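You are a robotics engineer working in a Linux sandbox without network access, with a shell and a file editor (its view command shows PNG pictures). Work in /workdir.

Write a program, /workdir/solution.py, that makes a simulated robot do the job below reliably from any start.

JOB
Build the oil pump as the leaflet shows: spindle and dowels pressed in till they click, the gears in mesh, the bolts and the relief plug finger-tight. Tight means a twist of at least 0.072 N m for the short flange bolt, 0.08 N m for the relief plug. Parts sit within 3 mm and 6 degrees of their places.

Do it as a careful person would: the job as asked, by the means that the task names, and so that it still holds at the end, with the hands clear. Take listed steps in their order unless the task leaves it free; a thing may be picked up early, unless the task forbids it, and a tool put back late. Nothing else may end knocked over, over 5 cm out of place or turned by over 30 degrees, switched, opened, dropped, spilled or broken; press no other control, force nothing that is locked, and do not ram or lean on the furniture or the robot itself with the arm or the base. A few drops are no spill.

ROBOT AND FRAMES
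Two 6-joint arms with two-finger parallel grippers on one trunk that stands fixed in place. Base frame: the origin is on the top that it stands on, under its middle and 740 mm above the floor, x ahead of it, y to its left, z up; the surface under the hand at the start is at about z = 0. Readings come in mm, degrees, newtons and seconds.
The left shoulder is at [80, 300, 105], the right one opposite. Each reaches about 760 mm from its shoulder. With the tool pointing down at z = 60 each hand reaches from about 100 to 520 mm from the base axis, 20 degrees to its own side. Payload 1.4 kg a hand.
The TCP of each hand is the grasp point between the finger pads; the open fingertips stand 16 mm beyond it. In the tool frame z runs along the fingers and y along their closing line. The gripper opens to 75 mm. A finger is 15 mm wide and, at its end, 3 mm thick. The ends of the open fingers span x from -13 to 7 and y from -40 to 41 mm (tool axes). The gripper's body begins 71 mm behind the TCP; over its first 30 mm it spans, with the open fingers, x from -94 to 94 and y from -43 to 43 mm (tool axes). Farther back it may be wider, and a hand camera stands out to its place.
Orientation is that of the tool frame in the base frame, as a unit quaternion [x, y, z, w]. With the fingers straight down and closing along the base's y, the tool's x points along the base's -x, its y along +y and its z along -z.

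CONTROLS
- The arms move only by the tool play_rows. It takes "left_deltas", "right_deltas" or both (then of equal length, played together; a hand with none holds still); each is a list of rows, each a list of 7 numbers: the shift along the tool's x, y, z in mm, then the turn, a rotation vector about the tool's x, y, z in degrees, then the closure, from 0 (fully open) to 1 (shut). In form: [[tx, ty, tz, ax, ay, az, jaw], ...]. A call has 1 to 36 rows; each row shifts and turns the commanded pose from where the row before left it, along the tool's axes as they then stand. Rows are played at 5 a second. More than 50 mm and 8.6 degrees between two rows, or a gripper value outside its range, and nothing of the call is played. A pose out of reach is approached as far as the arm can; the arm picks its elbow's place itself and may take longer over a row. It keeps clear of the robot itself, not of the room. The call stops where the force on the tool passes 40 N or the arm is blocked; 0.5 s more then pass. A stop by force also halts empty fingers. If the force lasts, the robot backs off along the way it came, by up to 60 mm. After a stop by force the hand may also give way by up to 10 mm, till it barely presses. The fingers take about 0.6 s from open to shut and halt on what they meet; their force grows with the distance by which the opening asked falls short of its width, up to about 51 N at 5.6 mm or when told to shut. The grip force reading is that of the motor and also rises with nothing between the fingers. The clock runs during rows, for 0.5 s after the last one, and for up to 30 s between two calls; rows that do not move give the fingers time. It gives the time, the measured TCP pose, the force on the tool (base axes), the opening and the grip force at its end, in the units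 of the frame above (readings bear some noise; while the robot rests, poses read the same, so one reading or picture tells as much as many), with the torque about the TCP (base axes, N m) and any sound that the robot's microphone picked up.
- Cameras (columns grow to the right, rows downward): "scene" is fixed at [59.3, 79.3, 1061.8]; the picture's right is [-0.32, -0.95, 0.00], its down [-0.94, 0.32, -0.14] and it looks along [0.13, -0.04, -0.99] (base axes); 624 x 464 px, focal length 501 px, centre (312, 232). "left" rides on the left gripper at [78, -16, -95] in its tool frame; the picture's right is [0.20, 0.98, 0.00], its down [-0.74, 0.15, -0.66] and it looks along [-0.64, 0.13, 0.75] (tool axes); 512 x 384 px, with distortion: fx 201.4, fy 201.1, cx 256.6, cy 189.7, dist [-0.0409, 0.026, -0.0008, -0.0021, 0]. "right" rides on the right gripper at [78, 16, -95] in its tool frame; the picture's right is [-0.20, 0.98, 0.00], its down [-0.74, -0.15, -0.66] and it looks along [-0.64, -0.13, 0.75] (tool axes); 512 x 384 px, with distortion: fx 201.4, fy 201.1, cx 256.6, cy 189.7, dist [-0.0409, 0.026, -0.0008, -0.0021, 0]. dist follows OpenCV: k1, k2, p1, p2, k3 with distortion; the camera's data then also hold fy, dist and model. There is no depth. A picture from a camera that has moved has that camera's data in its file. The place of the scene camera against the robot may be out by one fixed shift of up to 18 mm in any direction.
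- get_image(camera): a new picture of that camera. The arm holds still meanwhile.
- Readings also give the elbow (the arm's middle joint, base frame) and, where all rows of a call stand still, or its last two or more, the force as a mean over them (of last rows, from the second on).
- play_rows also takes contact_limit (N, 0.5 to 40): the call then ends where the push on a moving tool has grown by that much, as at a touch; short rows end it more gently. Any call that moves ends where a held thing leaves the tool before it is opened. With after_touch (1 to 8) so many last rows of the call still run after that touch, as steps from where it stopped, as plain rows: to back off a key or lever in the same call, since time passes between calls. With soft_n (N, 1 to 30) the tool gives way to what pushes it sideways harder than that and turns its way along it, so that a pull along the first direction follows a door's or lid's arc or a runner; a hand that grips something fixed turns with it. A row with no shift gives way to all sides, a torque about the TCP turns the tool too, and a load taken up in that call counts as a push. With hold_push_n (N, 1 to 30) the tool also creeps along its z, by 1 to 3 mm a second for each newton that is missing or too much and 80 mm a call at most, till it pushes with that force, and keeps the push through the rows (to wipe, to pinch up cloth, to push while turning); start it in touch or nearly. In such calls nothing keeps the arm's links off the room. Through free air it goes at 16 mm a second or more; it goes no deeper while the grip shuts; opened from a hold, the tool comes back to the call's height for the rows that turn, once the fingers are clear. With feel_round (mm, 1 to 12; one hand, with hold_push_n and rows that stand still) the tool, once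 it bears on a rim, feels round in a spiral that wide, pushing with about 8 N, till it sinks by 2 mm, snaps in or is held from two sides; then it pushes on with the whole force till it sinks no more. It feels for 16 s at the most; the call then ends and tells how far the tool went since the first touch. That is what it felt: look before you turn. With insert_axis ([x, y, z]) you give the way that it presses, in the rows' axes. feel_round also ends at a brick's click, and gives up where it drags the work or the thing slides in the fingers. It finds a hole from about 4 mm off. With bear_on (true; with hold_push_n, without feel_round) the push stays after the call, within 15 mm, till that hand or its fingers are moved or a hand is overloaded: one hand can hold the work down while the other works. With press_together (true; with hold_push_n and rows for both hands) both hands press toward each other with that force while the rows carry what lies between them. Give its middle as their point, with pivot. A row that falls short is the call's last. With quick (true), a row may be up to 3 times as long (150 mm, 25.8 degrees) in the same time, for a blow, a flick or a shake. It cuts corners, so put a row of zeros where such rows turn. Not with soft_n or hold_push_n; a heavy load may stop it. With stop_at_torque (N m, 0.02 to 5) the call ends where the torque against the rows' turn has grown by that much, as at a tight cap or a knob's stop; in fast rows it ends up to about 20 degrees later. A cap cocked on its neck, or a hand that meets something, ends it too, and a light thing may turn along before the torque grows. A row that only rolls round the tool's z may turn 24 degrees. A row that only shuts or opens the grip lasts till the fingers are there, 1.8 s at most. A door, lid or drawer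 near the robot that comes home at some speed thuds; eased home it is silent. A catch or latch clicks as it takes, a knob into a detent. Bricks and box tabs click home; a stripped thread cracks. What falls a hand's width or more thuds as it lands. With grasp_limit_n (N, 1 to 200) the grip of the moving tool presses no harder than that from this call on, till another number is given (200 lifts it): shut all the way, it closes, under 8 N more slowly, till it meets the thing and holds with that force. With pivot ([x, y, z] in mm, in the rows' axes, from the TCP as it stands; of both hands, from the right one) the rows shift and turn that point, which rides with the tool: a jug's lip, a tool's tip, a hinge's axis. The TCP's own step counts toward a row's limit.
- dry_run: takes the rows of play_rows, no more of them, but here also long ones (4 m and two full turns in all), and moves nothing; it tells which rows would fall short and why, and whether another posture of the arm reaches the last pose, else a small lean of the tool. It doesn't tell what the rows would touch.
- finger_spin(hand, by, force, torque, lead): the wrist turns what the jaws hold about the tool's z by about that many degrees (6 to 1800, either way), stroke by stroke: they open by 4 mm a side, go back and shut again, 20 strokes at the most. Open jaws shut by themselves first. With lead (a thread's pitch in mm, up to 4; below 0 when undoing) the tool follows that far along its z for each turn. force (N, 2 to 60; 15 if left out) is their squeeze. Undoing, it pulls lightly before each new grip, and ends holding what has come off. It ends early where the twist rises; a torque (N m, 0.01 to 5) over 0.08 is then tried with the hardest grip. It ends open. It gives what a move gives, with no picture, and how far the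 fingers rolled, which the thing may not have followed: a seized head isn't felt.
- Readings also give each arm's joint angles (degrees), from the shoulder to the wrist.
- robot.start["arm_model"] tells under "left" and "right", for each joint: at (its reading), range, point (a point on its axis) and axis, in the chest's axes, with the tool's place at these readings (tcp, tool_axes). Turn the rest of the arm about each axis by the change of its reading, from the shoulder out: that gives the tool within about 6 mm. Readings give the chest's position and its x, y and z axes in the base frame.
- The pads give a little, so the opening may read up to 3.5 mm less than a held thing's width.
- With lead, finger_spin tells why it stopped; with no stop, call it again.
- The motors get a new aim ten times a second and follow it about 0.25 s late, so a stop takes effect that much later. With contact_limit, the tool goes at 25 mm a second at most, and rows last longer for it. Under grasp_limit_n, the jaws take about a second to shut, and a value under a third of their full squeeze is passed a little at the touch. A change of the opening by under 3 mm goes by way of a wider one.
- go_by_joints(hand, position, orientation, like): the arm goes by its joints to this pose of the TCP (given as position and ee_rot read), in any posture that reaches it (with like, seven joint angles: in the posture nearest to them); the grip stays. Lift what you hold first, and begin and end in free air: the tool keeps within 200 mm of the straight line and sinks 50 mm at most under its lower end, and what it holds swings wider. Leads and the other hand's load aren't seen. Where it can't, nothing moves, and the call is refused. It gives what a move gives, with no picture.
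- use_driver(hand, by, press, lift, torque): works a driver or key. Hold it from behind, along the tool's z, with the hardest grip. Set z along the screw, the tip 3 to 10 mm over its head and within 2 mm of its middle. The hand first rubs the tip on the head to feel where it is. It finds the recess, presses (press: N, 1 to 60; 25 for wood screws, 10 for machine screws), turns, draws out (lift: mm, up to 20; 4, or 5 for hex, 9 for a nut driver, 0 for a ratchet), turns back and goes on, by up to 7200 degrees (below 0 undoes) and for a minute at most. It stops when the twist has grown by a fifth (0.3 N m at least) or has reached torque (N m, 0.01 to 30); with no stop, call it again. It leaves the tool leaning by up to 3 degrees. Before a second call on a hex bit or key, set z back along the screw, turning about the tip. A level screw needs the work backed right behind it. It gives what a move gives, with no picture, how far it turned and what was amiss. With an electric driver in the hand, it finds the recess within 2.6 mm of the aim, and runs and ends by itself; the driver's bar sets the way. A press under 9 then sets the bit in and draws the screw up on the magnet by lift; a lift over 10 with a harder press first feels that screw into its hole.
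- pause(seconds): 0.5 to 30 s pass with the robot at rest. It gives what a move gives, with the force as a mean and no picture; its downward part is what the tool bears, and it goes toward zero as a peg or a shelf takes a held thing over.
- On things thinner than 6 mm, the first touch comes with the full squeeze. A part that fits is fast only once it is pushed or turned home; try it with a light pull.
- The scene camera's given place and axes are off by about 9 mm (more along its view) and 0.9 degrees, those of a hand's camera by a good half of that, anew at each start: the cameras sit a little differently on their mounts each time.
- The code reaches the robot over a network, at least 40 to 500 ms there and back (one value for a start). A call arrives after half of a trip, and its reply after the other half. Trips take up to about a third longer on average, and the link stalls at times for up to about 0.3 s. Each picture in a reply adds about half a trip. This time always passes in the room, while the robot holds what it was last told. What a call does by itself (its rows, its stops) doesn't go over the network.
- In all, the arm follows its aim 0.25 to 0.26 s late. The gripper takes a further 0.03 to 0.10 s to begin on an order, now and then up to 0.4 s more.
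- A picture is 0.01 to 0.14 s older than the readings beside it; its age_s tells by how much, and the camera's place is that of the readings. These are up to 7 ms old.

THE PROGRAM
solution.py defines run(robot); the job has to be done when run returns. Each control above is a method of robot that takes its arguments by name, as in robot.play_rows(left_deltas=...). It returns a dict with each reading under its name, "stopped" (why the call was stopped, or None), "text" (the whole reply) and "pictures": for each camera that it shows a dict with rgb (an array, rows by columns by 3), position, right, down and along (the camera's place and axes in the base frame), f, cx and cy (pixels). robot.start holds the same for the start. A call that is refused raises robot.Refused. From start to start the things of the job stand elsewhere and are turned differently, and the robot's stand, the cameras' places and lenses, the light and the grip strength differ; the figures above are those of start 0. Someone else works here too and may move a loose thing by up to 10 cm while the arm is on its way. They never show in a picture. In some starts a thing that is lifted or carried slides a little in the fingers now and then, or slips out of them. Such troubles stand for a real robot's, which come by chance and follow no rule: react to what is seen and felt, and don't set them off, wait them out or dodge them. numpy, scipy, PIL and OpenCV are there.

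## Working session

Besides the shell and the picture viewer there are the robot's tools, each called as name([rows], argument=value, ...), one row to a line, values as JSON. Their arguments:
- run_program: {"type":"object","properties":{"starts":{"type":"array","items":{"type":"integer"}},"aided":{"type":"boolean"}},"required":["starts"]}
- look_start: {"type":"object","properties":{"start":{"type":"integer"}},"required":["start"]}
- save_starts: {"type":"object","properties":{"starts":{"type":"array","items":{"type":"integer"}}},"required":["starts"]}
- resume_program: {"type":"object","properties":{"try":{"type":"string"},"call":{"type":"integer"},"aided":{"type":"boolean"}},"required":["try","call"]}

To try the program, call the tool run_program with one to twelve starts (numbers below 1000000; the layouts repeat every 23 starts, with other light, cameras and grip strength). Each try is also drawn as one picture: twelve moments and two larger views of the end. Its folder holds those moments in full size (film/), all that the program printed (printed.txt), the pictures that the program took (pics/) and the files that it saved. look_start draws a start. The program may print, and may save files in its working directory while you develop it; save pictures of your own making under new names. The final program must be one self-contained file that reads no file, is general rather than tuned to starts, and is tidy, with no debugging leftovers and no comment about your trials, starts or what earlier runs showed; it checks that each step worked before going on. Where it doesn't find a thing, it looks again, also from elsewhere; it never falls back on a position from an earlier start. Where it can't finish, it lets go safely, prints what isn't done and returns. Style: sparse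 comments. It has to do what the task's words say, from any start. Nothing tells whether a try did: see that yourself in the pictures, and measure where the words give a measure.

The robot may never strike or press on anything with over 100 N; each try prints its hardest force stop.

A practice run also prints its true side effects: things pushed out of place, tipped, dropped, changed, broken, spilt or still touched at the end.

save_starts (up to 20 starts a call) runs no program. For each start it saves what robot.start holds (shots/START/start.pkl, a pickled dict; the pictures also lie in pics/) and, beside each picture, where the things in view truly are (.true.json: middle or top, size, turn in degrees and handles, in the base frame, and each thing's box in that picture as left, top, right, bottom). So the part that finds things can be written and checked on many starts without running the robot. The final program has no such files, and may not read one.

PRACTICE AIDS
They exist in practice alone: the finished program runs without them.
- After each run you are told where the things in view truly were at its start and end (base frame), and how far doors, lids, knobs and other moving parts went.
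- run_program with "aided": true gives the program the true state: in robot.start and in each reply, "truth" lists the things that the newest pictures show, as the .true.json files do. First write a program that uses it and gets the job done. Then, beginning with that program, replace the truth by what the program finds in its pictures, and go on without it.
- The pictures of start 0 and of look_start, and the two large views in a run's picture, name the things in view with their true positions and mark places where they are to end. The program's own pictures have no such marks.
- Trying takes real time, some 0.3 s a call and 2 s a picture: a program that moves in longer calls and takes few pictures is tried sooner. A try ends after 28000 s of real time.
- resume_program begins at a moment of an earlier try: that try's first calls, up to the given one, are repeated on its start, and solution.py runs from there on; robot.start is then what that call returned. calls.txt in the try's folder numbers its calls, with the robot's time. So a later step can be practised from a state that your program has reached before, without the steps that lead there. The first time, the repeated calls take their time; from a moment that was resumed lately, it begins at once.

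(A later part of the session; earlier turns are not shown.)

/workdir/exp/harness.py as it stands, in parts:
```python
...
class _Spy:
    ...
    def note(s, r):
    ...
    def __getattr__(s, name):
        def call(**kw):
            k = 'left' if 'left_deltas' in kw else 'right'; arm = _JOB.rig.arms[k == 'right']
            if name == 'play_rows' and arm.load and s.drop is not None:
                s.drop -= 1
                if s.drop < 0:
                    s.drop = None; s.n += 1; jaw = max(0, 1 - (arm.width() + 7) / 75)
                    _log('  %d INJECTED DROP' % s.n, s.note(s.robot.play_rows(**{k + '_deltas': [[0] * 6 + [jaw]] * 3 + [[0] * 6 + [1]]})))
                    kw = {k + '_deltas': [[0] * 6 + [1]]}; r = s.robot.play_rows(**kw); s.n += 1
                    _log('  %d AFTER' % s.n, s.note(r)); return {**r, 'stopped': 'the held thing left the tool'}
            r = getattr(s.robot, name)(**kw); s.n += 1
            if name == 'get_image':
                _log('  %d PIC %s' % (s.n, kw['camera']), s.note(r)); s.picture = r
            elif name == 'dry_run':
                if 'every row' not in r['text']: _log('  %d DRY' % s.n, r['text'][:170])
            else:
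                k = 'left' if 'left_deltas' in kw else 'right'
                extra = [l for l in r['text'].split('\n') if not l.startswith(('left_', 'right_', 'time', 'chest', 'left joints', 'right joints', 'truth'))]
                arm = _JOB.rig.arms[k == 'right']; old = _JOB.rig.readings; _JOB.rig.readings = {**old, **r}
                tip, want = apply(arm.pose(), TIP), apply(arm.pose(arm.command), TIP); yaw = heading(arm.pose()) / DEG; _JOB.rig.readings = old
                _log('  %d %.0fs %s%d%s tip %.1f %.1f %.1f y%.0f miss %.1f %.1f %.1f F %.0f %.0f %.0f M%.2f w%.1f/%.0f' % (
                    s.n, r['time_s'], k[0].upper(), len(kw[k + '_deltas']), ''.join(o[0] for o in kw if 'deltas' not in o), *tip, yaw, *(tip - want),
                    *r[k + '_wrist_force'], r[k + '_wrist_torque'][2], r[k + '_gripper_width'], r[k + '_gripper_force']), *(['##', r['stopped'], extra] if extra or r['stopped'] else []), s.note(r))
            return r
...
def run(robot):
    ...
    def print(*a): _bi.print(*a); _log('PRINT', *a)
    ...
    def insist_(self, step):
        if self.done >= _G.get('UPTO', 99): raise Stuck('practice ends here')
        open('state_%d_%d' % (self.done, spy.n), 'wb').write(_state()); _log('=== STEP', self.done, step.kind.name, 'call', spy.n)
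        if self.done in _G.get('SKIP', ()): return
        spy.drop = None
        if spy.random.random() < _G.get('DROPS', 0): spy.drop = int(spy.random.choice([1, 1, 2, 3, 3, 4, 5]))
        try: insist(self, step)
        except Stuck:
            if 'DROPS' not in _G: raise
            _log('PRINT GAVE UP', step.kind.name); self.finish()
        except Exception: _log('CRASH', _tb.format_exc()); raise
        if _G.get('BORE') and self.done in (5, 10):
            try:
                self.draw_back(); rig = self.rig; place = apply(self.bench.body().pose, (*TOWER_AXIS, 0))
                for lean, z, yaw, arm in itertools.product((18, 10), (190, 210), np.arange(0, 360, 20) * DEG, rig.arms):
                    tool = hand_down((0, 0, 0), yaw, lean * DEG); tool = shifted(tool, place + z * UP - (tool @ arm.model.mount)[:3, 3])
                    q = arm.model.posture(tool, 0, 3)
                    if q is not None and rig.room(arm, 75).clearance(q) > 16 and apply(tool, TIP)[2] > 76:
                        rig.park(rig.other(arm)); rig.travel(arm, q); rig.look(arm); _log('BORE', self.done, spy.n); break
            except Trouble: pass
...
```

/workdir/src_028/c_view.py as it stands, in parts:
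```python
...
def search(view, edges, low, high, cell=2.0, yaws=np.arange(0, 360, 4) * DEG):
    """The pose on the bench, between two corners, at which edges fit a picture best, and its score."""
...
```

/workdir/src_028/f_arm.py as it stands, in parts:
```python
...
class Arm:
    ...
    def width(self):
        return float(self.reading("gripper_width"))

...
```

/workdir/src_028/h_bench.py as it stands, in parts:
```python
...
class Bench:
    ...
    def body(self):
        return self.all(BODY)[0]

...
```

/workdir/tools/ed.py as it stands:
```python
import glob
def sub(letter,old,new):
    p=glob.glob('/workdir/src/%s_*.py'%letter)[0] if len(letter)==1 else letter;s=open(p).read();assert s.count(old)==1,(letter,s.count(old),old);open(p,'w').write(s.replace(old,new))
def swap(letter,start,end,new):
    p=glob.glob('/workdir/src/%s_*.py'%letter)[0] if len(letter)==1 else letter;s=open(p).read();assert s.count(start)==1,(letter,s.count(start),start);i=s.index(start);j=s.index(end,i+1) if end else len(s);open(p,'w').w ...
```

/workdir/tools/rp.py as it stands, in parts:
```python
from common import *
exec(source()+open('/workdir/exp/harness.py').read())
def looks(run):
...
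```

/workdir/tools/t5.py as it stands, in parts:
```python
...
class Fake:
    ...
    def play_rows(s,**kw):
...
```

```bash
cd /workdir/tools; export OMP_NUM_THREADS=1; cat > tg.py <<'E'
import re,glob,sys,numpy as np
rows=[]
for p in sorted(glob.glob(f'/workdir/runs/{sys.argv[1]}_*/out.txt')):
    L=open(p).read().split('\n');body=None;step=0;seq=None;parts={};fin={}
    for l in L:
        if l.startswith('=== STEP'): step=int(l.split()[2])
        m=re.search(r'body\((-?\d+),(-?\d+) z\S+ y(-?\d+)',l)
        if m: body=list(map(float,m.groups()))
        for m in re.finditer(r'(bolt|plug)\((-?\d+),(-?\d+) z(\d+)\.\.\d+ y(-?\d+)',l):
            x,y,z,a=map(float,m.groups()[1:])
            if body and 20<z<33:
                t=np.radians(body[2]);d=np.array([x-body[0],y-body[1]]);u=d@[np.cos(t),np.sin(t)]+19.5,d@[-np.sin(t),np.cos(t)]
                k=int(np.argmin([np.hypot(u[0]-h[0],u[1]-h[1]) for h in [(-39,-20),(39,20),(-39,20),(39,-20),(999,0),(78,0)]]))+6
                parts[k]=a-body[2]
        if l.startswith(' . run_down'): seq=[]
        m=re.search(r' [LR]2 tip.* M(-?[\d.]+) w([\d.]+)/(\d+)',l)
        if m and seq is not None: seq.append((float(m.group(1)),parts.get(step,0)))
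        if l.startswith(' . tighten'): fin[step]=(seq,parts.get(step));seq=None
    w=lambda a:(a+180)%360-180
    print(p.split('/')[3][9:],' | '.join('%s e%+d'%(' '.join('%d:%d'%(round(100*m),w(a-f)) for m,a in s[-3:]),w(parts[k]-f))+' n%d'%len(s) for k,(s,f) in fin.items()))
    rows+=[(k,s,f) for k,(s,f) in fin.items()]
for name,ks in (('bolt',(6,7,8,9)),('plug',(11,))):
    A=np.array([(w(a-f),m) for k,s,f in rows if k in ks for m,a in s[1:]])
    print(name,' '.join('%d:%.3f'%(a,np.median(A[abs(A[:,0]-a)<=1,1])) for a in range(-20,1,2) if (abs(A[:,0]-a)<=1).sum()))
E
python3 tg.py "02[78]"
```

```text
46 6:5 17:2 16:0 e+0 n4 | 13:3 16:1 16:0 e-1 n5 | 11:3 13:1 19:1 e+0 n4 | 14:4 14:2 22:0 e+0 n5 | 14:4 13:1 22:0 e+0 n5
47 14:3 14:2 17:1 e+0 n4 | 8:5 10:3 21:1 e+0 n3 | 10:4 14:2 17:1 e+1 n4 | 1:4 15:2 16:0 e-1 n3 | 9:4 11:2 30:0 e+0 n5
51 -1:4 15:2 17:0 e+0 n3 | 8:5 17:2 21:0 e+1 n4 | 12:3 16:1 17:0 e+0 n5 | 14:4 12:2 18:0 e+0 n5 | 4:4 18:2 14:0 e+0 n3
58 13:3 15:2 17:0 e+0 n4 | 12:4 12:2 20:1 e+0 n4 | 6:4 16:2 17:1 e+0 n3 | 5:4 13:2 25:1 e+0 n3 | 14:3 12:1 28:0 e+0 n5
59 
61 10:3 12:2 27:1 e+1 n4 | 3:3 14:2 18:0 e+0 n3 | 7:4 14:1 17:0 e+0 n4 | 2:3 16:2 19:0 e+0 n3 | 13:0 16:-1 25:0 e+0 n7
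63 3:4 14:2 20:0 e+0 n3 | 12:3 9:2 21:0 e+0 n4 | 12:3 14:1 16:1 e+0 n5 | 15:3 13:1 21:0 e+0 n5 | 11:6 17:2 26:0 e+0 n3
64 14:4 15:2 20:1 e+0 n5 | 13:3 14:2 18:0 e-1 n5 | 11:1 16:0 18:0 e+0 n8 | 11:3 14:2 18:0 e+1 n4 | 11:4 12:2 20:0 e+0 n5
65 12:4 16:2 14:0 e+0 n5 | 3:2 15:1 16:0 e+0 n3 | 12:3 17:2 17:0 e+0 n5 | 9:2 16:1 23:0 e-1 n4 | 3:2 16:0 19:0 e+0 n3
66 0:3 15:2 17:0 e+0 n3 | 6:4 18:1 17:0 e+1 n4 | 11:4 16:2 14:0 e+0 n4 | 7:4 10:2 29:0 e+1 n3 | 12:2 16:0 21:-1 e+0 n5
67 16:1 12:0 19:0 e+0 n9 | 12:1 13:1 18:0 e+0 n6 | -4:4 19:2 16:0 e+0 n3 | 12:3 14:2 20:1 e+0 n4 | 2:4 17:2 13:0 e+0 n3
68 11:3 16:2 19:0 e+0 n4 | 6:3 16:2 15:0 e+1 n3 | 9:3 17:2 22:0 e-1 n4 | 10:3 16:1 18:0 e+0 n3 | 11:3 13:1 18:0 e+0 n5
71 1:4 11:2 19:0 e+0 n3 | 8:4 26:2 13:0 e+0 n3 | 13:3 16:2 19:0 e+1 n5 | 8:5 19:1 24:1 e+0 n4 | -5:4 17:2 16:0 e+0 n3
72 11:3 16:1 23:0 e+1 n4 | 14:4 13:2 18:1 e+0 n4 | 4:4 13:2 17:0 e-1 n3 | 3:4 22:2 14:1 e+1 n3 | 9:2 16:0 25:0 e+0 n5
73 10:3 14:1 16:0 e+0 n4 | -1:3 16:2 15:0 e+0 n3 | 11:3 13:2 21:1 e+0 n5 | 5:4 22:2 16:1 e+1 n3 | 12:3 16:2 22:0 e+0 n4
75 6:4 12:2 21:1 e+1 n3 | 17:4 12:3 18:1 e+1 n4 | 6:4 15:1 15:0 e+0 n4 | 12:3 17:1 27:0 e-1 n4 | 11:3 13:1 29:0 e+0 n5
76 14:106 14:106 17:0 e+1 n4 | 8:4 17:2 17:0 e-1 n3 | 14:4 14:2 19:0 e+0 n4 | 14:4 15:2 16:1 e+0 n4 | 6:4 13:2 18:0 e+0 n3
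77 7:3 16:2 17:0 e+1 n3 | 13:2 14:0 16:-1 e+0 n5 | 4:4 11:2 22:0 e+0 n3 | 13:3 13:2 18:0 e+0 n4 | -6:4 15:2 15:0 e+0 n3
78 5:4 12:2 18:0 e+1 n3 | 11:4 16:2 14:0 e+0 n4 | 9:3 13:2 18:0 e+0 n4 | 12:4 14:2 19:0 e+0 n4 | 13:4 11:2 20:0 e+0 n5
79 3:4 13:2 17:0 e+0 n3 | 12:3 15:1 17:0 e+0 n4 | 0:4 23:2 14:0 e+0 n3 | 15:3 14:1 16:0 e+0 n5 | 3:4 16:2 14:1 e+0 n3
80 9:4 17:2 17:0 e+1 n4 | 9:4 15:2 20:0 e+1 n4 | 5:4 15:2 16:1 e+0 n3 | 14:4 14:2 16:0 e+1 n4 | 2:4 15:2 16:0 e+0 n3
82 11:2 18:1 17:0 e+1 n6 | 11:4 16:2 16:1 e+1 n5 | 6:4 15:0 16:0 e-1 n4 | 9:4 16:2 14:1 e+0 n5 | -1:4 11:2 19:0 e+0 n3
83 2:4 15:2 18:1 e+1 n3 | 11:3 14:1 16:0 e+0 n4 | 12:3 16:1 14:0 e+0 n4 | 12:3 16:2 14:0 e+0 n4 | 10:2 16:0 15:0 e+0 n5
85 13:3 15:2 15:0 e+0 n4 | 12:2 15:1 17:0 e+0 n4 | 4:3 23:2 18:0 e+0 n3 | 13:4 16:2 22:0 e+1 n5 | 1:4 14:2 18:0 e+0 n3
bolt -2:0.160 0:0.170
plug -2:0.185 0:0.160
```

```bash
cd /workdir/runs; for f in 02[1478]_*/out.txt; do grep -H -B3 "^! \(pick_up\|fit\|insert\|slide_in\|press_in\|set_down\|wiggle\|tap\).*slipped" $f | grep -v "^--\|! " | cut -c1-260; done; echo; for f in 02[78]_*/out.txt; do grep -H "measure_load" $f | python3 -c "
import sys,re
o=[]
for l in sys.stdin:
    m=re.findall(r'hold\((\S+) (\S+) (\S+) s(\S+) y(\S+)\)',l)
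    a,b=[[float(x) for x in k] for k in m];d=[q-p for p,q in zip(a,b)]
    if abs(d[0])>2.5 or abs(d[2])>2.5 or abs(d[3])>3: o.append('(%.1f %.1f %.1f s%.1f z%.0f)'%(*d[:4],a[2]))
print(l.split('/')[0],*o)"; done
```

```text
021_start1/out.txt-  184 420s R9 tip 381.7 -403.7 2.5 y152 miss -0.1 -0.5 0.5 F -1 -0 1 M0.02 w75.1/0 
021_start1/out.txt-  185 421s R1 tip 382.1 -403.9 2.8 y152 miss 0.3 -0.7 0.8 F -1 -0 -1 M-0.01 w57.8/53 cover(385,-409 z0..15 y151 t0)
021_start1/out.txt-  186 424s R8 tip 382.5 -404.5 80.5 y152 miss 0.5 -0.6 1.6 F -1 1 -0 M-0.01 w0.0/41 ## stopped in row 8 (right hand): the held thing left the tool; the commanded pose is now the measured one ['stopped in row 8 (right hand): the held thing le
024_start10/out.txt-  475 808s R9 tip 469.7 -155.2 28.9 y127 miss -0.8 1.2 -0.4 F 0 0 -0 M-0.02 w36.1/0 
024_start10/out.txt-  476 809s R1 tip 469.6 -156.0 28.4 y127 miss -0.9 0.5 -0.9 F -3 -0 0 M-0.02 w12.2/51 bolt(463,-159 z0..36 y-80 t1)
024_start10/out.txt-  477 811s R8 tip 470.0 -153.9 103.2 y127 miss 0.3 2.0 -1.2 F 0 -1 0 M0.00 w0.0/39 ## stopped in row 8 (right hand): the held thing left the tool; the commanded pose is now the measured one ['stopped in row 8 (right hand): the held thing le
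024_start11/out.txt- . measure_load hold(-1.8 0.0 43.7 s0.1 y-75.0) -> hold(-2.2 0.0 43.3 s0.2 y-75.0) (0.1s)
024_start11/out.txt-  198 305s L4 tip 331.1 192.0 101.3 y-96 miss 1.9 -2.4 -1.9 F 2 -1 1 M-0.01 w10.5/50 spindle(321,199 z74..114 y142 t0)
024_start11/out.txt-  200 307s L7 tip 330.4 193.0 50.9 y-96 miss 1.1 -1.5 0.6 F -0 0 1 M0.00 w0.0/39 spindle(322,201 z9..51 y141 t6)
027_start61/out.txt-  222 425s L1 tip 376.0 383.1 28.9 y170 miss -0.1 -0.3 -0.1 F 0 -0 1 M0.00 w10.6/59 spindle(391,381 z0..40 y147 t1)
027_start61/out.txt-  223 428s L8 tip 377.1 383.1 102.3 y170 miss 0.9 -0.4 -2.7 F 0 0 0 M0.00 w0.0/42 ## stopped in row 8 (left hand): the held thing left the tool; the commanded pose is now the measured one ['stopped in row 8 (left hand): the held thing left 
027_start61/out.txt-  224 430s L1 tip 377.1 383.1 102.4 y170 miss -0.0 0.0 0.1 F -1 0 0 M-0.03 w7.9/0 
028_start76/out.txt-  223 365s R1 tip 147.7 -19.0 3.6 y150 miss 0.7 0.0 1.6 F -1 -1 -0 M0.02 w57.7/51 cover(150,-21 z0..15 y-30 t0)
028_start76/out.txt-  224 368s R8 tip 148.7 -20.0 79.7 y149 miss 1.3 -1.1 0.1 F 0 0 0 M-0.01 w0.0/39 ## stopped in row 8 (right hand): the held thing left the tool; the commanded pose is now the measured one ['stopped in row 8 (right hand): the held thing left
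028_start76/out.txt-  225 369s R1 tip 148.9 -20.2 79.8 y149 miss 0.2 -0.2 0.1 F 0 0 1 M0.01 w8.0/0 
028_start83/out.txt-  123 220s L1 tip 367.6 119.8 29.5 y-171 miss -0.6 -0.7 0.5 F 1 0 1 M0.01 w10.6/52 spindle(355,123 z0..40 y93 t1)
028_start83/out.txt-  124 222s L8 tip 367.6 120.3 103.9 y-171 miss 0.1 0.7 -1.5 F -1 -1 0 M-0.02 w0.0/41 ## stopped in row 8 (left hand): the held thing left the tool; the commanded pose is now the measured one ['stopped in row 8 (left hand): the held thing le
028_start83/out.txt-  125 224s L1 tip 367.6 120.2 104.0 y-171 miss -0.0 -0.1 0.1 F -0 0 -1 M-0.05 w8.1/0 
028_start83/out.txt-  204 384s L1 tip 477.6 512.9 11.7 y-94 miss 0.8 -1.3 -0.3 F 1 1 -0 M0.00 w36.6/53 idler(466,517 z0..20 y-64 t0)
028_start83/out.txt-  205 386s L8 tip 479.0 512.6 85.5 y-94 miss 1.3 -0.3 -2.2 F -1 -1 -1 M-0.03 w0.0/40 ## stopped in row 8 (left hand): the held thing left the tool; the commanded pose is now the measured one ['stopped in row 8 (left hand): the held thing le
028_start83/out.txt-  206 388s L1 tip 478.7 513.2 84.6 y-94 miss -0.4 0.6 -0.9 F 0 0 -0 M0.01 w8.1/0 

027_start46
027_start47
027_start51
027_start58
027_start59
027_start61
027_start63
027_start64
027_start65
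027_start66
027_start67
027_start68
028_start71
028_start72
028_start73
028_start75
028_start76
028_start77 (-1.6 -0.2 0.1 s-3.7 z44)
028_start78
028_start79 (-2.4 0.1 -0.6 s-3.6 z44)
028_start80
028_start82
028_start83
028_start85
```

```bash
cd /workdir; python3 - <<'E'
exec(open('/workdir/tools/ed.py').read())
H='/workdir/exp/harness.py'
sub(H,"""s.note(s.robot.play_rows(**{k + '_deltas': [[0] * 6 + [jaw]] * 3 + [[0] * 6 + [1]]})))""","""s.note(s.robot.play_rows(**{**kw, k + '_deltas': rows})))""")
sub(H,"""jaw = max(0, 1 - (arm.width() + 7) / 75)
""","""jaw = max(0, 1 - (arm.width() + 7) / 75)
                    rows = kw[k + '_deltas'][:30]; cut = int(s.random.integers(min(2, len(rows)), len(rows) + 1))
                    rows = rows[:cut] + [r[:6] + [jaw] for r in rows[cut:]] + [[0] * 6 + [jaw]] * 3 + [[0] * 6 + [1]]
""")
sub(H,"choice([1, 1, 2, 3, 3, 4, 5])","choice([0, 0, 0, 0, 0, 1, 2, 3])")
E
tools/mkh "PATIENCE=600" "DROPS=0.55" "NOSCREW=1"
```

```text
(no output)
```

run_program(starts=[86,87,88,89,90,91,92,93,94,95,96,97], aided=true)

```text
start 86: the program ran to its end; ended at 2560 s after 1236 calls; force stops 0; side effects: none; picture: runs/029_start86/film.png
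truly, at the start (base frame, mm): oil pump body middle [359.0, -33.0, 25.0], turned 44.0 degrees; idler gear middle [385.0, 130.0, 10.0], turned -50.0 degrees; drive gear middle [174.0, 270.0, 28.0], turned 65.0 degrees; pump cover middle [424.0, -267.0, 8.0], turned -4.0 degrees; relief plunger middle [286.0, 250.0, 9.0], turned -144.0 degrees; idler spindle middle [434.0, 199.0, 20.0], turned 148.0 degrees; dowel middle [331.0, 268.0, 12.0], turned 0.0 degrees; dowel middle [28.0, 88.0, 12.0], turned 22.0 degrees; short flange bolt middle [403.0, -134.0, 18.0], turned -38.0 degrees; short flange bolt middle [242.0, -149.0, 18.0], turned 80.0 degrees; short flange bolt middle [218.0, -52.0, 18.0], turned -71.0 degrees; short flange bolt middle [241.0, -110.0, 18.0], turned -117.0 degrees; relief plug middle [316.0, -179.0, 18.0], turned -56.0 degrees; short bolt holder middle [265.0, -340.0, 11.0], turned -90.0 degrees; pump parts holder middle [270.0, 130.0, 7.0], turned -90.0 degrees; leaflet middle [618.0, -66.0, 133.0], turned -85.0 degrees
truly, at the end (base frame, mm): oil pump body middle [340.0, -23.0, 25.0], turned 44.0 degrees; idler gear middle [314.0, -48.0, 24.0], turned -71.0 degrees; drive gear middle [337.0, -25.0, 32.0], turned 76.0 degrees; pump cover middle [397.0, -122.0, 8.0], turned 44.0 degrees; relief plunger middle [381.0, 18.0, 17.0], turned -156.0 degrees; idler spindle middle [314.0, -47.0, 23.0], turned -176.0 degrees; dowel middle [294.0, -67.0, 36.0], turned 126.0 degrees; dowel middle [357.0, -5.0, 35.0], turned 67.0 degrees; short flange bolt middle [432.0, -160.0, 7.0], turned -58.0 degrees; short flange bolt middle [312.0, -78.0, 49.0], turned -55.0 degrees; short flange bolt middle [284.0, -49.0, 49.0], turned 64.0 degrees; short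 flange bolt middle [340.0, 5.0, 49.0], turned -123.0 degrees; relief plug middle [381.0, 18.0, 49.0], turned -75.0 degrees; short bolt holder middle [265.0, -340.0, 11.0], turned -90.0 degrees; pump parts holder middle [274.0, 139.0, 7.0], turned -91.0 degrees
dowel: it slipped from the fingers
spindle: it slipped from the fingers
idler gear: it slipped from the fingers
drive gear: it slipped from the fingers
cover: it slipped from the fingers
cover: it is no longer where it was
cover: it is no longer where it was
cover: it is no longer where it was
cover: it is no longer where it was
cover: it is no longer where it was
cover: it is no longer where it was
cover: it is no longer where it was
cover: it is no longer where it was
cover: it is no longer where it was
cover: it is no longer where it was
cover: it is no longer where it was
cover: it is no longer where it was
cover: it is no longer where it was
cover: it is no longer where it was
cover: it is no longer where it was
bolt: it slipped from the fingers
bolt: it is no longer where it was
bolt: it slipped from the fingers
bolt: the fingers missed it
bolt: the bolt isn't to be seen
bolt: the bolt isn't to be seen
bolt: the bolt isn't to be seen
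plunger: it slipped from the fingers
The pump is built.

start 87: the program ran to its end; ended at 1313 s after 598 calls; force stops 0; side effects: none; picture: runs/029_start87/film.png
truly, at the start (base frame, mm): oil pump body middle [155.0, -2.0, 25.0], turned 74.0 degrees; idler gear middle [346.0, 104.0, 10.0], turned 147.0 degrees; pump cover middle [363.0, -59.0, 8.0], turned 87.0 degrees; relief plunger middle [142.0, 243.0, 9.0], turned -15.0 degrees; idler spindle middle [404.0, 240.0, 20.0], turned 128.0 degrees; dowel middle [261.0, 40.0, 12.0], turned -47.0 degrees; dowel middle [288.0, -77.0, 12.0], turned -65.0 degrees; short flange bolt middle [398.0, -230.0, 18.0], turned 22.0 degrees; short flange bolt middle [422.0, 45.0, 18.0], turned -123.0 degrees; short flange bolt middle [203.0, -348.0, 18.0], turned 1.0 degrees; short flange bolt middle [358.0, 49.0, 18.0], turned -89.0 degrees; relief plug middle [386.0, -285.0, 18.0], turned -168.0 degrees; pump parts holder middle [270.0, 230.0, 7.0], turned -90.0 degrees; short bolt holder middle [265.0, -240.0, 11.0], turned -90.0 degrees; leaflet middle [580.0, 6.0, 133.0], turned -90.0 degrees; red bench bin middle [690.0, 480.0, 38.0], turned -88.0 degrees
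truly, at the end (base frame, mm): oil pump body middle [156.0, -2.0, 25.0], turned 74.0 degrees; idler gear middle [254.0, -41.0, 19.0], turned -19.0 degrees; drive gear middle [201.0, 356.0, 28.0], turned 173.0 degrees; pump cover middle [363.0, -59.0, 8.0], turned 87.0 degrees; idler spindle middle [146.0, -35.0, 23.0], turned 136.0 degrees; dowel middle [138.0, -63.0, 35.0], turned 141.0 degrees; dowel middle [162.0, 22.0, 35.0], turned -141.0 degrees; short flange bolt middle [398.0, -230.0, 18.0], turned 22.0 degrees; short flange bolt middle [422.0, 45.0, 18.0], turned -123.0 degrees; short flange bolt middle [203.0, -348.0, 18.0], turned 1.0 degrees; short flange bolt middle [358.0, 49.0, 18.0], turned -89.0 degrees; relief plug middle [386.0, -285.0, 18.0], turned -168.0 degrees; short bolt holder middle [265.0, -240.0, 11.0], turned -90.0 degrees; pump parts holder middle [270.0, 230.0, 7.0], turned -90.0 degrees
dowel: it slipped from the fingers
dowel: it is no longer where it was
idler gear: it slipped from the fingers
idler gear: it is no longer where it was
idler gear: it is no longer where it was
idler gear: it is no longer where it was
idler gear: the fingers missed it
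idler gear: the idler gear isn't to be seen
Stopped: 'NoneType' object is not subscriptable
Not fitted: drive gear, cover, bolt, bolt, bolt, bolt, plunger, relief plug

start 88: the program ran to its end; ended at 1769 s after 995 calls; force stops 0; side effects: none; picture: runs/029_start88/film.png
truly, at the start (base frame, mm): oil pump body middle [127.0, -73.0, 25.0], turned -57.0 degrees; idler gear middle [278.0, -229.0, 10.0], turned 73.0 degrees; drive gear middle [429.0, -112.0, 28.0], turned 162.0 degrees; pump cover middle [388.0, -355.0, 8.0], turned -97.0 degrees; relief plunger middle [405.0, -22.0, 9.0], turned 137.0 degrees; idler spindle middle [198.0, 78.0, 20.0], turned 137.0 degrees; dowel middle [454.0, 13.0, 12.0], turned 62.0 degrees; short flange bolt middle [363.0, -261.0, 18.0], turned -121.0 degrees; short flange bolt middle [245.0, -46.0, 18.0], turned -46.0 degrees; short flange bolt middle [225.0, -271.0, 18.0], turned -26.0 degrees; short flange bolt middle [151.0, -279.0, 18.0], turned -49.0 degrees; short bolt holder middle [265.0, -390.0, 11.0], turned -90.0 degrees; leaflet middle [634.0, -208.0, 133.0], turned -88.0 degrees; pump parts holder middle [270.0, 80.0, 7.0], turned -90.0 degrees; red bench bin middle [690.0, 330.0, 38.0], turned -88.0 degrees
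truly, at the end (base frame, mm): oil pump body middle [161.0, -96.0, 25.0], turned -57.0 degrees; drive gear middle [158.0, -93.0, 32.0], turned 163.0 degrees; pump cover middle [150.0, -80.0, 42.0], turned -57.0 degrees; dowel middle [174.0, -117.0, 35.0], turned 82.0 degrees; dowel middle [126.0, -43.0, 35.0], turned -121.0 degrees; short flange bolt middle [188.0, -102.0, 49.0], turned 92.0 degrees; short flange bolt middle [112.0, -58.0, 49.0], turned 163.0 degrees; short flange bolt middle [145.0, -36.0, 49.0], turned -177.0 degrees; short flange bolt middle [155.0, -124.0, 49.0], turned -157.0 degrees; relief plug middle [193.0, -145.0, 49.0], turned -56.0 degrees; short bolt holder middle [265.0, -388.0, 11.0], turned -90.0 degrees; pump parts holder middle [270.0, 80.0, 7.0], turned -90.0 degrees
dowel: it slipped from the fingers
dowel: it slipped from the fingers
dowel: the fingers missed it
dowel: it is no longer where it was
idler gear: it slipped from the fingers
cover: it slipped from the fingers
bolt: it slipped from the fingers
bolt: it slipped from the fingers
bolt: it slipped from the fingers
plunger: it slipped from the fingers
relief plug: it slipped from the fingers
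The pump is built.

start 89: the program ran to its end; ended at 1276 s after 660 calls; force stops 0; side effects: none; picture: runs/029_start89/film.png
truly, at the start (base frame, mm): oil pump body middle [368.0, -82.0, 25.0], turned -60.0 degrees; idler gear middle [385.0, 145.0, 10.0], turned -44.0 degrees; drive gear middle [460.0, 240.0, 28.0], turned -103.0 degrees; pump cover middle [384.0, -350.0, 8.0], turned -131.0 degrees; relief plunger middle [89.0, 56.0, 9.0], turned -30.0 degrees; idler spindle middle [253.0, 14.0, 20.0], turned 69.0 degrees; dowel middle [278.0, 308.0, 12.0], turned 45.0 degrees; short flange bolt middle [133.0, 8.0, 18.0], turned 33.0 degrees; short flange bolt middle [395.0, 48.0, 18.0], turned 62.0 degrees; short flange bolt middle [207.0, -108.0, 18.0], turned -132.0 degrees; short flange bolt middle [179.0, -59.0, 18.0], turned 140.0 degrees; relief plug middle [256.0, -126.0, 18.0], turned 91.0 degrees; short bolt holder middle [265.0, -290.0, 11.0], turned -90.0 degrees; pump parts holder middle [270.0, 180.0, 7.0], turned -90.0 degrees; leaflet middle [598.0, -31.0, 133.0], turned -96.0 degrees; red bench bin middle [690.0, 430.0, 38.0], turned -88.0 degrees
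truly, at the end (base frame, mm): oil pump body middle [353.0, -77.0, 25.0], turned -61.0 degrees; drive gear middle [350.0, -74.0, 32.0], turned -152.0 degrees; pump cover middle [343.0, -59.0, 42.0], turned -61.0 degrees; dowel middle [322.0, -21.0, 36.0], turned 108.0 degrees; short flange bolt middle [345.0, -104.0, 49.0], turned 49.0 degrees; short flange bolt middle [342.0, -16.0, 49.0], turned 99.0 degrees; short flange bolt middle [307.0, -35.0, 49.0], turned 59.0 degrees; short flange bolt middle [380.0, -84.0, 49.0], turned -51.0 degrees; relief plug middle [381.0, -128.0, 49.0], turned 59.0 degrees; short bolt holder middle [265.0, -290.0, 11.0], turned -90.0 degrees; pump parts holder middle [270.0, 180.0, 7.0], turned -90.0 degrees
spindle: it slipped from the fingers
idler gear: the fingers missed it
idler gear: it slipped from the fingers
bolt: it slipped from the fingers
bolt: it slipped from the fingers
relief plug: it slipped from the fingers
The pump is built.

start 90: the program ran to its end; ended at 1678 s after 762 calls; force stops 0; side effects: none; picture: runs/029_start90/film.png
truly, at the start (base frame, mm): oil pump body middle [333.0, 39.0, 25.0], turned -153.0 degrees; idler gear middle [114.0, 133.0, 10.0], turned 47.0 degrees; drive gear middle [388.0, 188.0, 28.0], turned -6.0 degrees; pump cover middle [398.0, -338.0, 8.0], turned 171.0 degrees; relief plunger middle [453.0, 109.0, 9.0], turned -122.0 degrees; idler spindle middle [183.0, -38.0, 20.0], turned -50.0 degrees; dowel middle [216.0, 55.0, 12.0], turned -19.0 degrees; dowel middle [406.0, -85.0, 12.0], turned -35.0 degrees; short flange bolt middle [299.0, -69.0, 18.0], turned -94.0 degrees; short flange bolt middle [184.0, 31.0, 18.0], turned -169.0 degrees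; short flange bolt middle [330.0, -138.0, 18.0], turned 11.0 degrees; short flange bolt middle [75.0, -166.0, 18.0], turned -71.0 degrees; relief plug middle [125.0, -161.0, 18.0], turned 4.0 degrees; pump parts holder middle [270.0, 230.0, 7.0], turned -90.0 degrees; short bolt holder middle [265.0, -240.0, 11.0], turned -90.0 degrees; leaflet middle [620.0, -42.0, 133.0], turned -80.0 degrees
truly, at the end (base frame, mm): oil pump body middle [332.0, 39.0, 25.0], turned -153.0 degrees; drive gear middle [335.0, 40.0, 32.0], turned 179.0 degrees; pump cover middle [350.0, 48.0, 42.0], turned -152.0 degrees; relief plunger middle [281.0, 12.0, 17.0], turned -161.0 degrees; dowel middle [389.0, 68.0, 35.0], turned -52.0 degrees; dowel middle [310.0, 27.0, 35.0], turned 161.0 degrees; short flange bolt middle [375.0, 84.0, 49.0], turned 168.0 degrees; short flange bolt middle [306.0, 48.0, 49.0], turned -140.0 degrees; short flange bolt middle [393.0, 48.0, 49.0], turned -32.0 degrees; short flange bolt middle [324.0, 12.0, 49.0], turned -136.0 degrees; relief plug middle [280.0, 12.0, 49.0], turned -162.0 degrees; short bolt holder middle [265.0, -240.0, 11.0], turned -90.0 degrees; pump parts holder middle [270.0, 230.0, 7.0], turned -90.0 degrees
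dowel: it slipped from the fingers
dowel: it slipped from the fingers
idler gear: it slipped from the fingers
drive gear: it slipped from the fingers
cover: it slipped from the fingers
bolt: it slipped from the fingers
bolt: it slipped from the fingers
bolt: the fingers missed it
bolt: it slipped from the fingers
plunger: it slipped from the fingers
The pump is built.

start 91: the program ran to its end; ended at 1694 s after 642 calls; force stops 0; side effects: none; picture: runs/029_start91/film.png
truly, at the start (base frame, mm): oil pump body middle [207.0, -172.0, 25.0], turned 115.0 degrees; idler gear middle [378.0, 156.0, 10.0], turned -83.0 degrees; drive gear middle [310.0, 186.0, 28.0], turned 106.0 degrees; pump cover middle [355.0, -279.0, 8.0], turned 90.0 degrees; relief plunger middle [360.0, 269.0, 9.0], turned 62.0 degrees; idler spindle middle [98.0, 26.0, 20.0], turned -48.0 degrees; dowel middle [403.0, 102.0, 12.0], turned 150.0 degrees; dowel middle [359.0, 44.0, 12.0], turned -133.0 degrees; short flange bolt middle [352.0, -112.0, 18.0], turned -139.0 degrees; short flange bolt middle [93.0, -88.0, 18.0], turned -20.0 degrees; short flange bolt middle [218.0, -46.0, 18.0], turned 89.0 degrees; relief plug middle [302.0, -85.0, 18.0], turned 117.0 degrees; leaflet middle [550.0, -183.0, 133.0], turned -88.0 degrees; short bolt holder middle [215.0, -340.0, 11.0], turned -90.0 degrees; pump parts holder middle [220.0, 130.0, 7.0], turned -90.0 degrees; red bench bin middle [640.0, 380.0, 38.0], turned -88.0 degrees
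truly, at the end (base frame, mm): oil pump body middle [221.0, -171.0, 25.0], turned 127.0 degrees; idler gear middle [333.0, 1.0, 10.0], turned 80.0 degrees; pump cover middle [355.0, -279.0, 8.0], turned 90.0 degrees; idler spindle middle [251.0, -197.0, 28.0], turned 91.0 degrees; dowel middle [260.0, -223.0, 35.0], turned -151.0 degrees; dowel middle [206.0, -151.0, 35.0], turned 29.0 degrees; short flange bolt middle [352.0, -112.0, 18.0], turned -139.0 degrees; short flange bolt middle [93.0, -88.0, 18.0], turned -20.0 degrees; short flange bolt middle [218.0, -46.0, 18.0], turned 89.0 degrees; short flange bolt middle [239.0, -479.0, 18.0], turned -153.0 degrees; relief plug middle [302.0, -85.0, 18.0], turned 117.0 degrees; short bolt holder middle [215.0, -340.0, 11.0], turned -90.0 degrees; pump parts holder middle [220.0, 130.0, 7.0], turned -90.0 degrees
dowel: it slipped from the fingers
spindle: it slipped from the fingers
spindle: the fingers missed it
spindle: the fingers missed it
spindle: the fingers missed it
spindle: the fingers missed it
spindle: the fingers missed it
spindle: the fingers missed it
idler gear: it slipped from the fingers
idler gear: it doesn't go in
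idler gear: it doesn't go in
idler gear: it doesn't go in
idler gear: it doesn't go in
idler gear: it doesn't go in
Stopped: 'NoneType' object is not subscriptable
Not fitted: drive gear, cover, bolt, bolt, bolt, bolt, plunger, relief plug

start 92: the program ran to its end; ended at 1516 s after 714 calls; force stops 1, the hardest at 40 N; side effects: none; picture: runs/029_start92/film.png
truly, at the start (base frame, mm): oil pump body middle [286.0, 61.0, 25.0], turned 56.0 degrees; idler gear middle [399.0, 70.0, 10.0], turned -169.0 degrees; drive gear middle [109.0, 110.0, 28.0], turned -106.0 degrees; pump cover middle [393.0, -125.0, 8.0], turned -35.0 degrees; relief plunger middle [294.0, 165.0, 9.0], turned 41.0 degrees; idler spindle middle [360.0, 287.0, 20.0], turned -42.0 degrees; dowel middle [207.0, 381.0, 12.0], turned -27.0 degrees; dowel middle [413.0, 274.0, 12.0], turned -38.0 degrees; short flange bolt middle [425.0, -298.0, 18.0], turned 163.0 degrees; short flange bolt middle [101.0, -105.0, 18.0], turned -94.0 degrees; short flange bolt middle [166.0, -62.0, 18.0], turned -35.0 degrees; short flange bolt middle [416.0, -41.0, 18.0], turned -70.0 degrees; relief plug middle [283.0, -67.0, 18.0], turned 83.0 degrees; pump parts holder middle [270.0, 280.0, 7.0], turned -90.0 degrees; short bolt holder middle [265.0, -190.0, 11.0], turned -90.0 degrees; leaflet middle [581.0, 59.0, 133.0], turned -87.0 degrees
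truly, at the end (base frame, mm): oil pump body middle [285.0, 61.0, 25.0], turned 56.0 degrees; drive gear middle [283.0, 58.0, 32.0], turned 84.0 degrees; pump cover middle [274.0, 45.0, 42.0], turned 56.0 degrees; relief plunger middle [318.0, 110.0, 17.0], turned -9.0 degrees; dowel middle [299.0, 82.0, 35.0], turned -104.0 degrees; short flange bolt middle [313.0, 66.0, 49.0], turned 27.0 degrees; short flange bolt middle [280.0, 88.0, 49.0], turned 166.0 degrees; short flange bolt middle [269.0, 1.0, 49.0], turned -163.0 degrees; short flange bolt middle [236.0, 24.0, 49.0], turned -154.0 degrees; relief plug middle [318.0, 109.0, 49.0], turned 106.0 degrees; pump parts holder middle [270.0, 280.0, 7.0], turned -90.0 degrees; short bolt holder middle [265.0, -190.0, 11.0], turned -90.0 degrees
dowel: it slipped from the fingers
dowel: the fingers missed it
dowel: it slipped from the fingers
dowel: stopped in row 9 (right hand): the force on the tool passed its limit at 40 N (the readings are from after the stop); the commanded pose is now the measured one
dowel: it is no longer where it was
cover: it slipped from the fingers
bolt: it slipped from the fingers
bolt: it slipped from the fingers
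bolt: it slipped from the fingers
bolt: it slipped from the fingers
plunger: it slipped from the fingers
relief plug: it slipped from the fingers
The pump is built.

start 93: the program ran to its end; ended at 1092 s after 615 calls; force stops 0; side effects: none; picture: runs/029_start93/film.png
truly, at the start (base frame, mm): oil pump body middle [197.0, -135.0, 25.0], turned 177.0 degrees; idler gear middle [191.0, 261.0, 10.0], turned 46.0 degrees; drive gear middle [317.0, -117.0, 28.0], turned 124.0 degrees; pump cover middle [385.0, -408.0, 8.0], turned 151.0 degrees; relief plunger middle [299.0, 54.0, 9.0], turned 19.0 degrees; idler spindle middle [302.0, 221.0, 20.0], turned -19.0 degrees; dowel middle [116.0, -1.0, 12.0], turned 102.0 degrees; dowel middle [92.0, 72.0, 12.0], turned -162.0 degrees; short flange bolt middle [241.0, -465.0, 18.0], turned 71.0 degrees; short flange bolt middle [95.0, -167.0, 18.0], turned 142.0 degrees; short flange bolt middle [161.0, 5.0, 18.0], turned -130.0 degrees; short flange bolt middle [258.0, -7.0, 18.0], turned -71.0 degrees; short bolt holder middle [215.0, -340.0, 11.0], turned -90.0 degrees; leaflet middle [528.0, -75.0, 133.0], turned -94.0 degrees; pump parts holder middle [220.0, 130.0, 7.0], turned -90.0 degrees; red bench bin middle [640.0, 380.0, 38.0], turned -88.0 degrees
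truly, at the end (base frame, mm): oil pump body middle [197.0, -135.0, 25.0], turned 177.0 degrees; idler gear middle [233.0, -136.0, 24.0], turned 28.0 degrees; drive gear middle [201.0, -135.0, 32.0], turned 127.0 degrees; pump cover middle [217.0, -136.0, 42.0], turned 177.0 degrees; idler spindle middle [233.0, -136.0, 23.0], turned 145.0 degrees; dowel middle [261.0, -138.0, 35.0], turned -40.0 degrees; dowel middle [172.0, -134.0, 35.0], turned 26.0 degrees; short flange bolt middle [179.0, -114.0, 49.0], turned 78.0 degrees; short flange bolt middle [177.0, -154.0, 49.0], turned 68.0 degrees; relief plug middle [139.0, -132.0, 49.0], turned 38.0 degrees; short bolt holder middle [215.0, -340.0, 11.0], turned -90.0 degrees; pump parts holder middle [220.0, 130.0, 7.0], turned -90.0 degrees
idler gear: the fingers missed it
bolt: it slipped from the fingers
bolt: it slipped from the fingers
bolt: it slipped from the fingers
plunger: it slipped from the fingers
The pump is built.

start 94: the program ran to its end; ended at 1221 s after 702 calls; force stops 1, the hardest at 40 N; side effects: none; picture: runs/029_start94/film.png
truly, at the start (base frame, mm): oil pump body middle [376.0, 202.0, 25.0], turned 118.0 degrees; idler gear middle [409.0, 340.0, 10.0], turned -85.0 degrees; drive gear middle [185.0, 232.0, 28.0], turned 51.0 degrees; pump cover middle [396.0, 26.0, 8.0], turned -143.0 degrees; relief plunger middle [377.0, 485.0, 9.0], turned -81.0 degrees; dowel middle [529.0, 534.0, 12.0], turned 77.0 degrees; dowel middle [149.0, 376.0, 12.0], turned 105.0 degrees; short flange bolt middle [420.0, -69.0, 18.0], turned 63.0 degrees; short flange bolt middle [116.0, -94.0, 18.0], turned 102.0 degrees; short flange bolt middle [360.0, 347.0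, 18.0], turned 128.0 degrees; short flange bolt middle [228.0, 137.0, 18.0], turned 180.0 degrees; relief plug middle [355.0, -69.0, 18.0], turned 92.0 degrees; leaflet middle [605.0, 238.0, 133.0], turned -87.0 degrees; pump parts holder middle [270.0, 480.0, 7.0], turned -90.0 degrees; short bolt holder middle [265.0, 10.0, 11.0], turned -90.0 degrees
truly, at the end (base frame, mm): oil pump body middle [377.0, 201.0, 25.0], turned 118.0 degrees; drive gear middle [378.0, 198.0, 32.0], turned -152.0 degrees; pump cover middle [386.0, 184.0, 42.0], turned 118.0 degrees; relief plunger middle [350.0, 253.0, 17.0], turned -38.0 degrees; dowel middle [366.0, 223.0, 35.0], turned 146.0 degrees; short flange bolt middle [387.0, 140.0, 49.0], turned -156.0 degrees; short flange bolt middle [351.0, 209.0, 49.0], turned 58.0 degrees; short flange bolt middle [422.0, 159.0, 49.0], turned -42.0 degrees; short flange bolt middle [386.0, 228.0, 49.0], turned 128.0 degrees; relief plug middle [350.0, 253.0, 49.0], turned -51.0 degrees; pump parts holder middle [270.0, 480.0, 7.0], turned -90.0 degrees; shell holder middle [190.0, -860.0, 12.0], turned -90.0 degrees
dowel: it slipped from the fingers
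dowel: the fingers missed it
dowel: the fingers missed it
spindle: it slipped from the fingers
spindle: stopped in row 9 (right hand): the force on the tool passed its limit at 40 N (the readings are from after the stop); the commanded pose is now the measured one
cover: it slipped from the fingers
bolt: it slipped from the fingers
bolt: it slipped from the fingers
plunger: it slipped from the fingers
The pump is built.

start 95: the program ran to its end; ended at 1658 s after 868 calls; force stops 0; side effects: none; picture: runs/029_start95/film.png
truly, at the start (base frame, mm): oil pump body middle [333.0, 272.0, 25.0], turned -96.0 degrees; idler gear middle [308.0, 613.0, 10.0], turned 39.0 degrees; drive gear middle [157.0, 245.0, 28.0], turned 124.0 degrees; pump cover middle [388.0, -76.0, 8.0], turned -52.0 degrees; relief plunger middle [170.0, 338.0, 9.0], turned 178.0 degrees; idler spindle middle [270.0, 357.0, 20.0], turned -79.0 degrees; dowel middle [141.0, 431.0, 12.0], turned -168.0 degrees; dowel middle [422.0, 527.0, 12.0], turned 110.0 degrees; short flange bolt middle [346.0, 140.0, 18.0], turned 30.0 degrees; short flange bolt middle [106.0, -18.0, 18.0], turned -101.0 degrees; short flange bolt middle [214.0, 315.0, 18.0], turned 14.0 degrees; short flange bolt middle [63.0, 134.0, 18.0], turned -9.0 degrees; relief plug middle [97.0, 47.0, 18.0], turned -164.0 degrees; pump parts holder middle [270.0, 480.0, 7.0], turned -90.0 degrees; leaflet middle [619.0, 146.0, 133.0], turned -95.0 degrees; short bolt holder middle [265.0, 10.0, 11.0], turned -90.0 degrees
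truly, at the end (base frame, mm): oil pump body middle [330.0, 270.0, 25.0], turned -94.0 degrees; idler gear middle [332.0, 305.0, 35.0], turned -40.0 degrees; drive gear middle [157.0, 245.0, 28.0], turned 124.0 degrees; relief plunger middle [170.0, 338.0, 9.0], turned 178.0 degrees; idler spindle middle [338.0, 302.0, 20.0], turned 179.0 degrees; dowel middle [334.0, 334.0, 35.0], turned 114.0 degrees; short flange bolt middle [106.0, -18.0, 18.0], turned -101.0 degrees; short flange bolt middle [214.0, 315.0, 18.0], turned 14.0 degrees; short flange bolt middle [63.0, 134.0, 18.0], turned -9.0 degrees; relief plug middle [97.0, 47.0, 18.0], turned -164.0 degrees; pump parts holder middle [270.0, 480.0, 7.0], turned -90.0 degrees; shell holder middle [190.0, -860.0, 12.0], turned -90.0 degrees; crankshaft holder middle [320.0, -830.0, 19.0], turned -90.0 degrees
dowel: it slipped from the fingers
spindle: it slipped from the fingers
spindle: the fingers missed it
spindle: the spindle isn't to be seen
spindle: the spindle isn't to be seen
spindle: the spindle isn't to be seen
idler gear: it slipped from the fingers
idler gear: it isn't in its place
idler gear: the fingers missed it
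idler gear: the idler gear isn't to be seen
idler gear: the idler gear isn't to be seen
Stopped: 'NoneType' object is not subscriptable
Not fitted: drive gear, cover, bolt, bolt, bolt, bolt, plunger, relief plug

start 96: the program ran to its end; ended at 1095 s after 657 calls; force stops 0; side effects: none; picture: runs/029_start96/film.png
truly, at the start (base frame, mm): oil pump body middle [297.0, -167.0, 25.0], turned -96.0 degrees; idler gear middle [164.0, -57.0, 10.0], turned 153.0 degrees; drive gear middle [417.0, 137.0, 28.0], turned -143.0 degrees; pump cover middle [396.0, -354.0, 8.0], turned 94.0 degrees; relief plunger middle [193.0, -125.0, 9.0], turned -46.0 degrees; idler spindle middle [227.0, -63.0, 20.0], turned 130.0 degrees; dowel middle [217.0, 247.0, 12.0], turned -72.0 degrees; dowel middle [117.0, 108.0, 12.0], turned -70.0 degrees; short flange bolt middle [469.0, -191.0, 18.0], turned 162.0 degrees; short flange bolt middle [456.0, -81.0, 18.0], turned 95.0 degrees; short flange bolt middle [363.0, -241.0, 18.0], turned -93.0 degrees; short flange bolt middle [281.0, -40.0, 18.0], turned 13.0 degrees; relief plug middle [468.0, -386.0, 18.0], turned 73.0 degrees; short bolt holder middle [265.0, -390.0, 11.0], turned -90.0 degrees; leaflet middle [620.0, -155.0, 133.0], turned -90.0 degrees; pump parts holder middle [270.0, 80.0, 7.0], turned -90.0 degrees
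truly, at the end (base frame, mm): oil pump body middle [297.0, -167.0, 25.0], turned -95.0 degrees; drive gear middle [298.0, -163.0, 32.0], turned 35.0 degrees; pump cover middle [299.0, -148.0, 42.0], turned -95.0 degrees; relief plunger middle [291.0, -226.0, 17.0], turned 133.0 degrees; dowel middle [295.0, -192.0, 35.0], turned 62.0 degrees; dowel middle [303.0, -104.0, 35.0], turned 160.0 degrees; short flange bolt middle [283.0, -107.0, 49.0], turned 55.0 degrees; short flange bolt middle [275.0, -185.0, 49.0], turned 105.0 degrees; short flange bolt middle [322.0, -111.0, 49.0], turned 85.0 degrees; short flange bolt middle [315.0, -189.0, 49.0], turned -27.0 degrees; relief plug middle [291.0, -226.0, 49.0], turned 77.0 degrees; short bolt holder middle [265.0, -390.0, 11.0], turned -90.0 degrees; pump parts holder middle [271.0, 79.0, 7.0], turned -90.0 degrees
dowel: it slipped from the fingers
spindle: it slipped from the fingers
idler gear: it slipped from the fingers
drive gear: it slipped from the fingers
cover: it slipped from the fingers
bolt: it slipped from the fingers
plunger: it slipped from the fingers
The pump is built.

start 97: the program ran to its end; ended at 2392 s after 1204 calls; force stops 0; side effects: none; picture: runs/029_start97/film.png
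truly, at the start (base frame, mm): oil pump body middle [236.0, 33.0, 25.0], turned 92.0 degrees; idler gear middle [305.0, 160.0, 10.0], turned 65.0 degrees; drive gear middle [358.0, 375.0, 28.0], turned -9.0 degrees; pump cover middle [340.0, -43.0, 8.0], turned -94.0 degrees; relief plunger middle [303.0, 75.0, 9.0], turned 176.0 degrees; idler spindle middle [72.0, 176.0, 6.0], turned 8.0 degrees; dowel middle [382.0, 129.0, 12.0], turned 101.0 degrees; dowel middle [175.0, 104.0, 12.0], turned -99.0 degrees; short flange bolt middle [80.0, -163.0, 18.0], turned 122.0 degrees; short flange bolt middle [252.0, -344.0, 18.0], turned -80.0 degrees; short flange bolt middle [364.0, -157.0, 18.0], turned 121.0 degrees; short flange bolt middle [177.0, -90.0, 18.0], turned -112.0 degrees; relief plug middle [155.0, 45.0, 18.0], turned -15.0 degrees; pump parts holder middle [270.0, 280.0, 7.0], turned -90.0 degrees; short bolt holder middle [265.0, -190.0, 11.0], turned -90.0 degrees; leaflet middle [621.0, -53.0, 133.0], turned -77.0 degrees
truly, at the end (base frame, mm): oil pump body middle [236.0, 32.0, 25.0], turned 90.0 degrees; drive gear middle [236.0, 28.0, 32.0], turned -120.0 degrees; pump cover middle [236.0, 12.0, 42.0], turned 90.0 degrees; relief plunger middle [236.0, 90.0, 17.0], turned 125.0 degrees; short flange bolt middle [256.0, 51.0, 49.0], turned 152.0 degrees; short flange bolt middle [217.0, -27.0, 49.0], turned 81.0 degrees; short flange bolt middle [216.0, 51.0, 49.0], turned 141.0 degrees; short flange bolt middle [257.0, -27.0, 49.0], turned 71.0 degrees; relief plug middle [124.0, -81.0, 10.0], turned 32.0 degrees; pump parts holder middle [286.0, 258.0, 7.0], turned -84.0 degrees; short bolt holder middle [266.0, -188.0, 11.0], turned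 -90.0 degrees
dowel: it slipped from the fingers
dowel: it slipped from the fingers
dowel: the left hand doesn't get to its place
dowel: it is no longer where it was
dowel: it is no longer where it was
spindle: it slipped from the fingers
drive gear: it slipped from the fingers
bolt: it slipped from the fingers
bolt: it slipped from the fingers
bolt: the right hand doesn't get to its place
bolt: it slipped from the fingers
plunger: it slipped from the fingers
relief plug: it is no longer where it was
relief plug: it slipped from the fingers
relief plug: it is no longer where it was
relief plug: it is no longer where it was
relief plug: the fingers missed it
relief plug: it slipped from the fingers
relief plug: the fingers missed it
relief plug: the fingers missed it
The pump is built.
```

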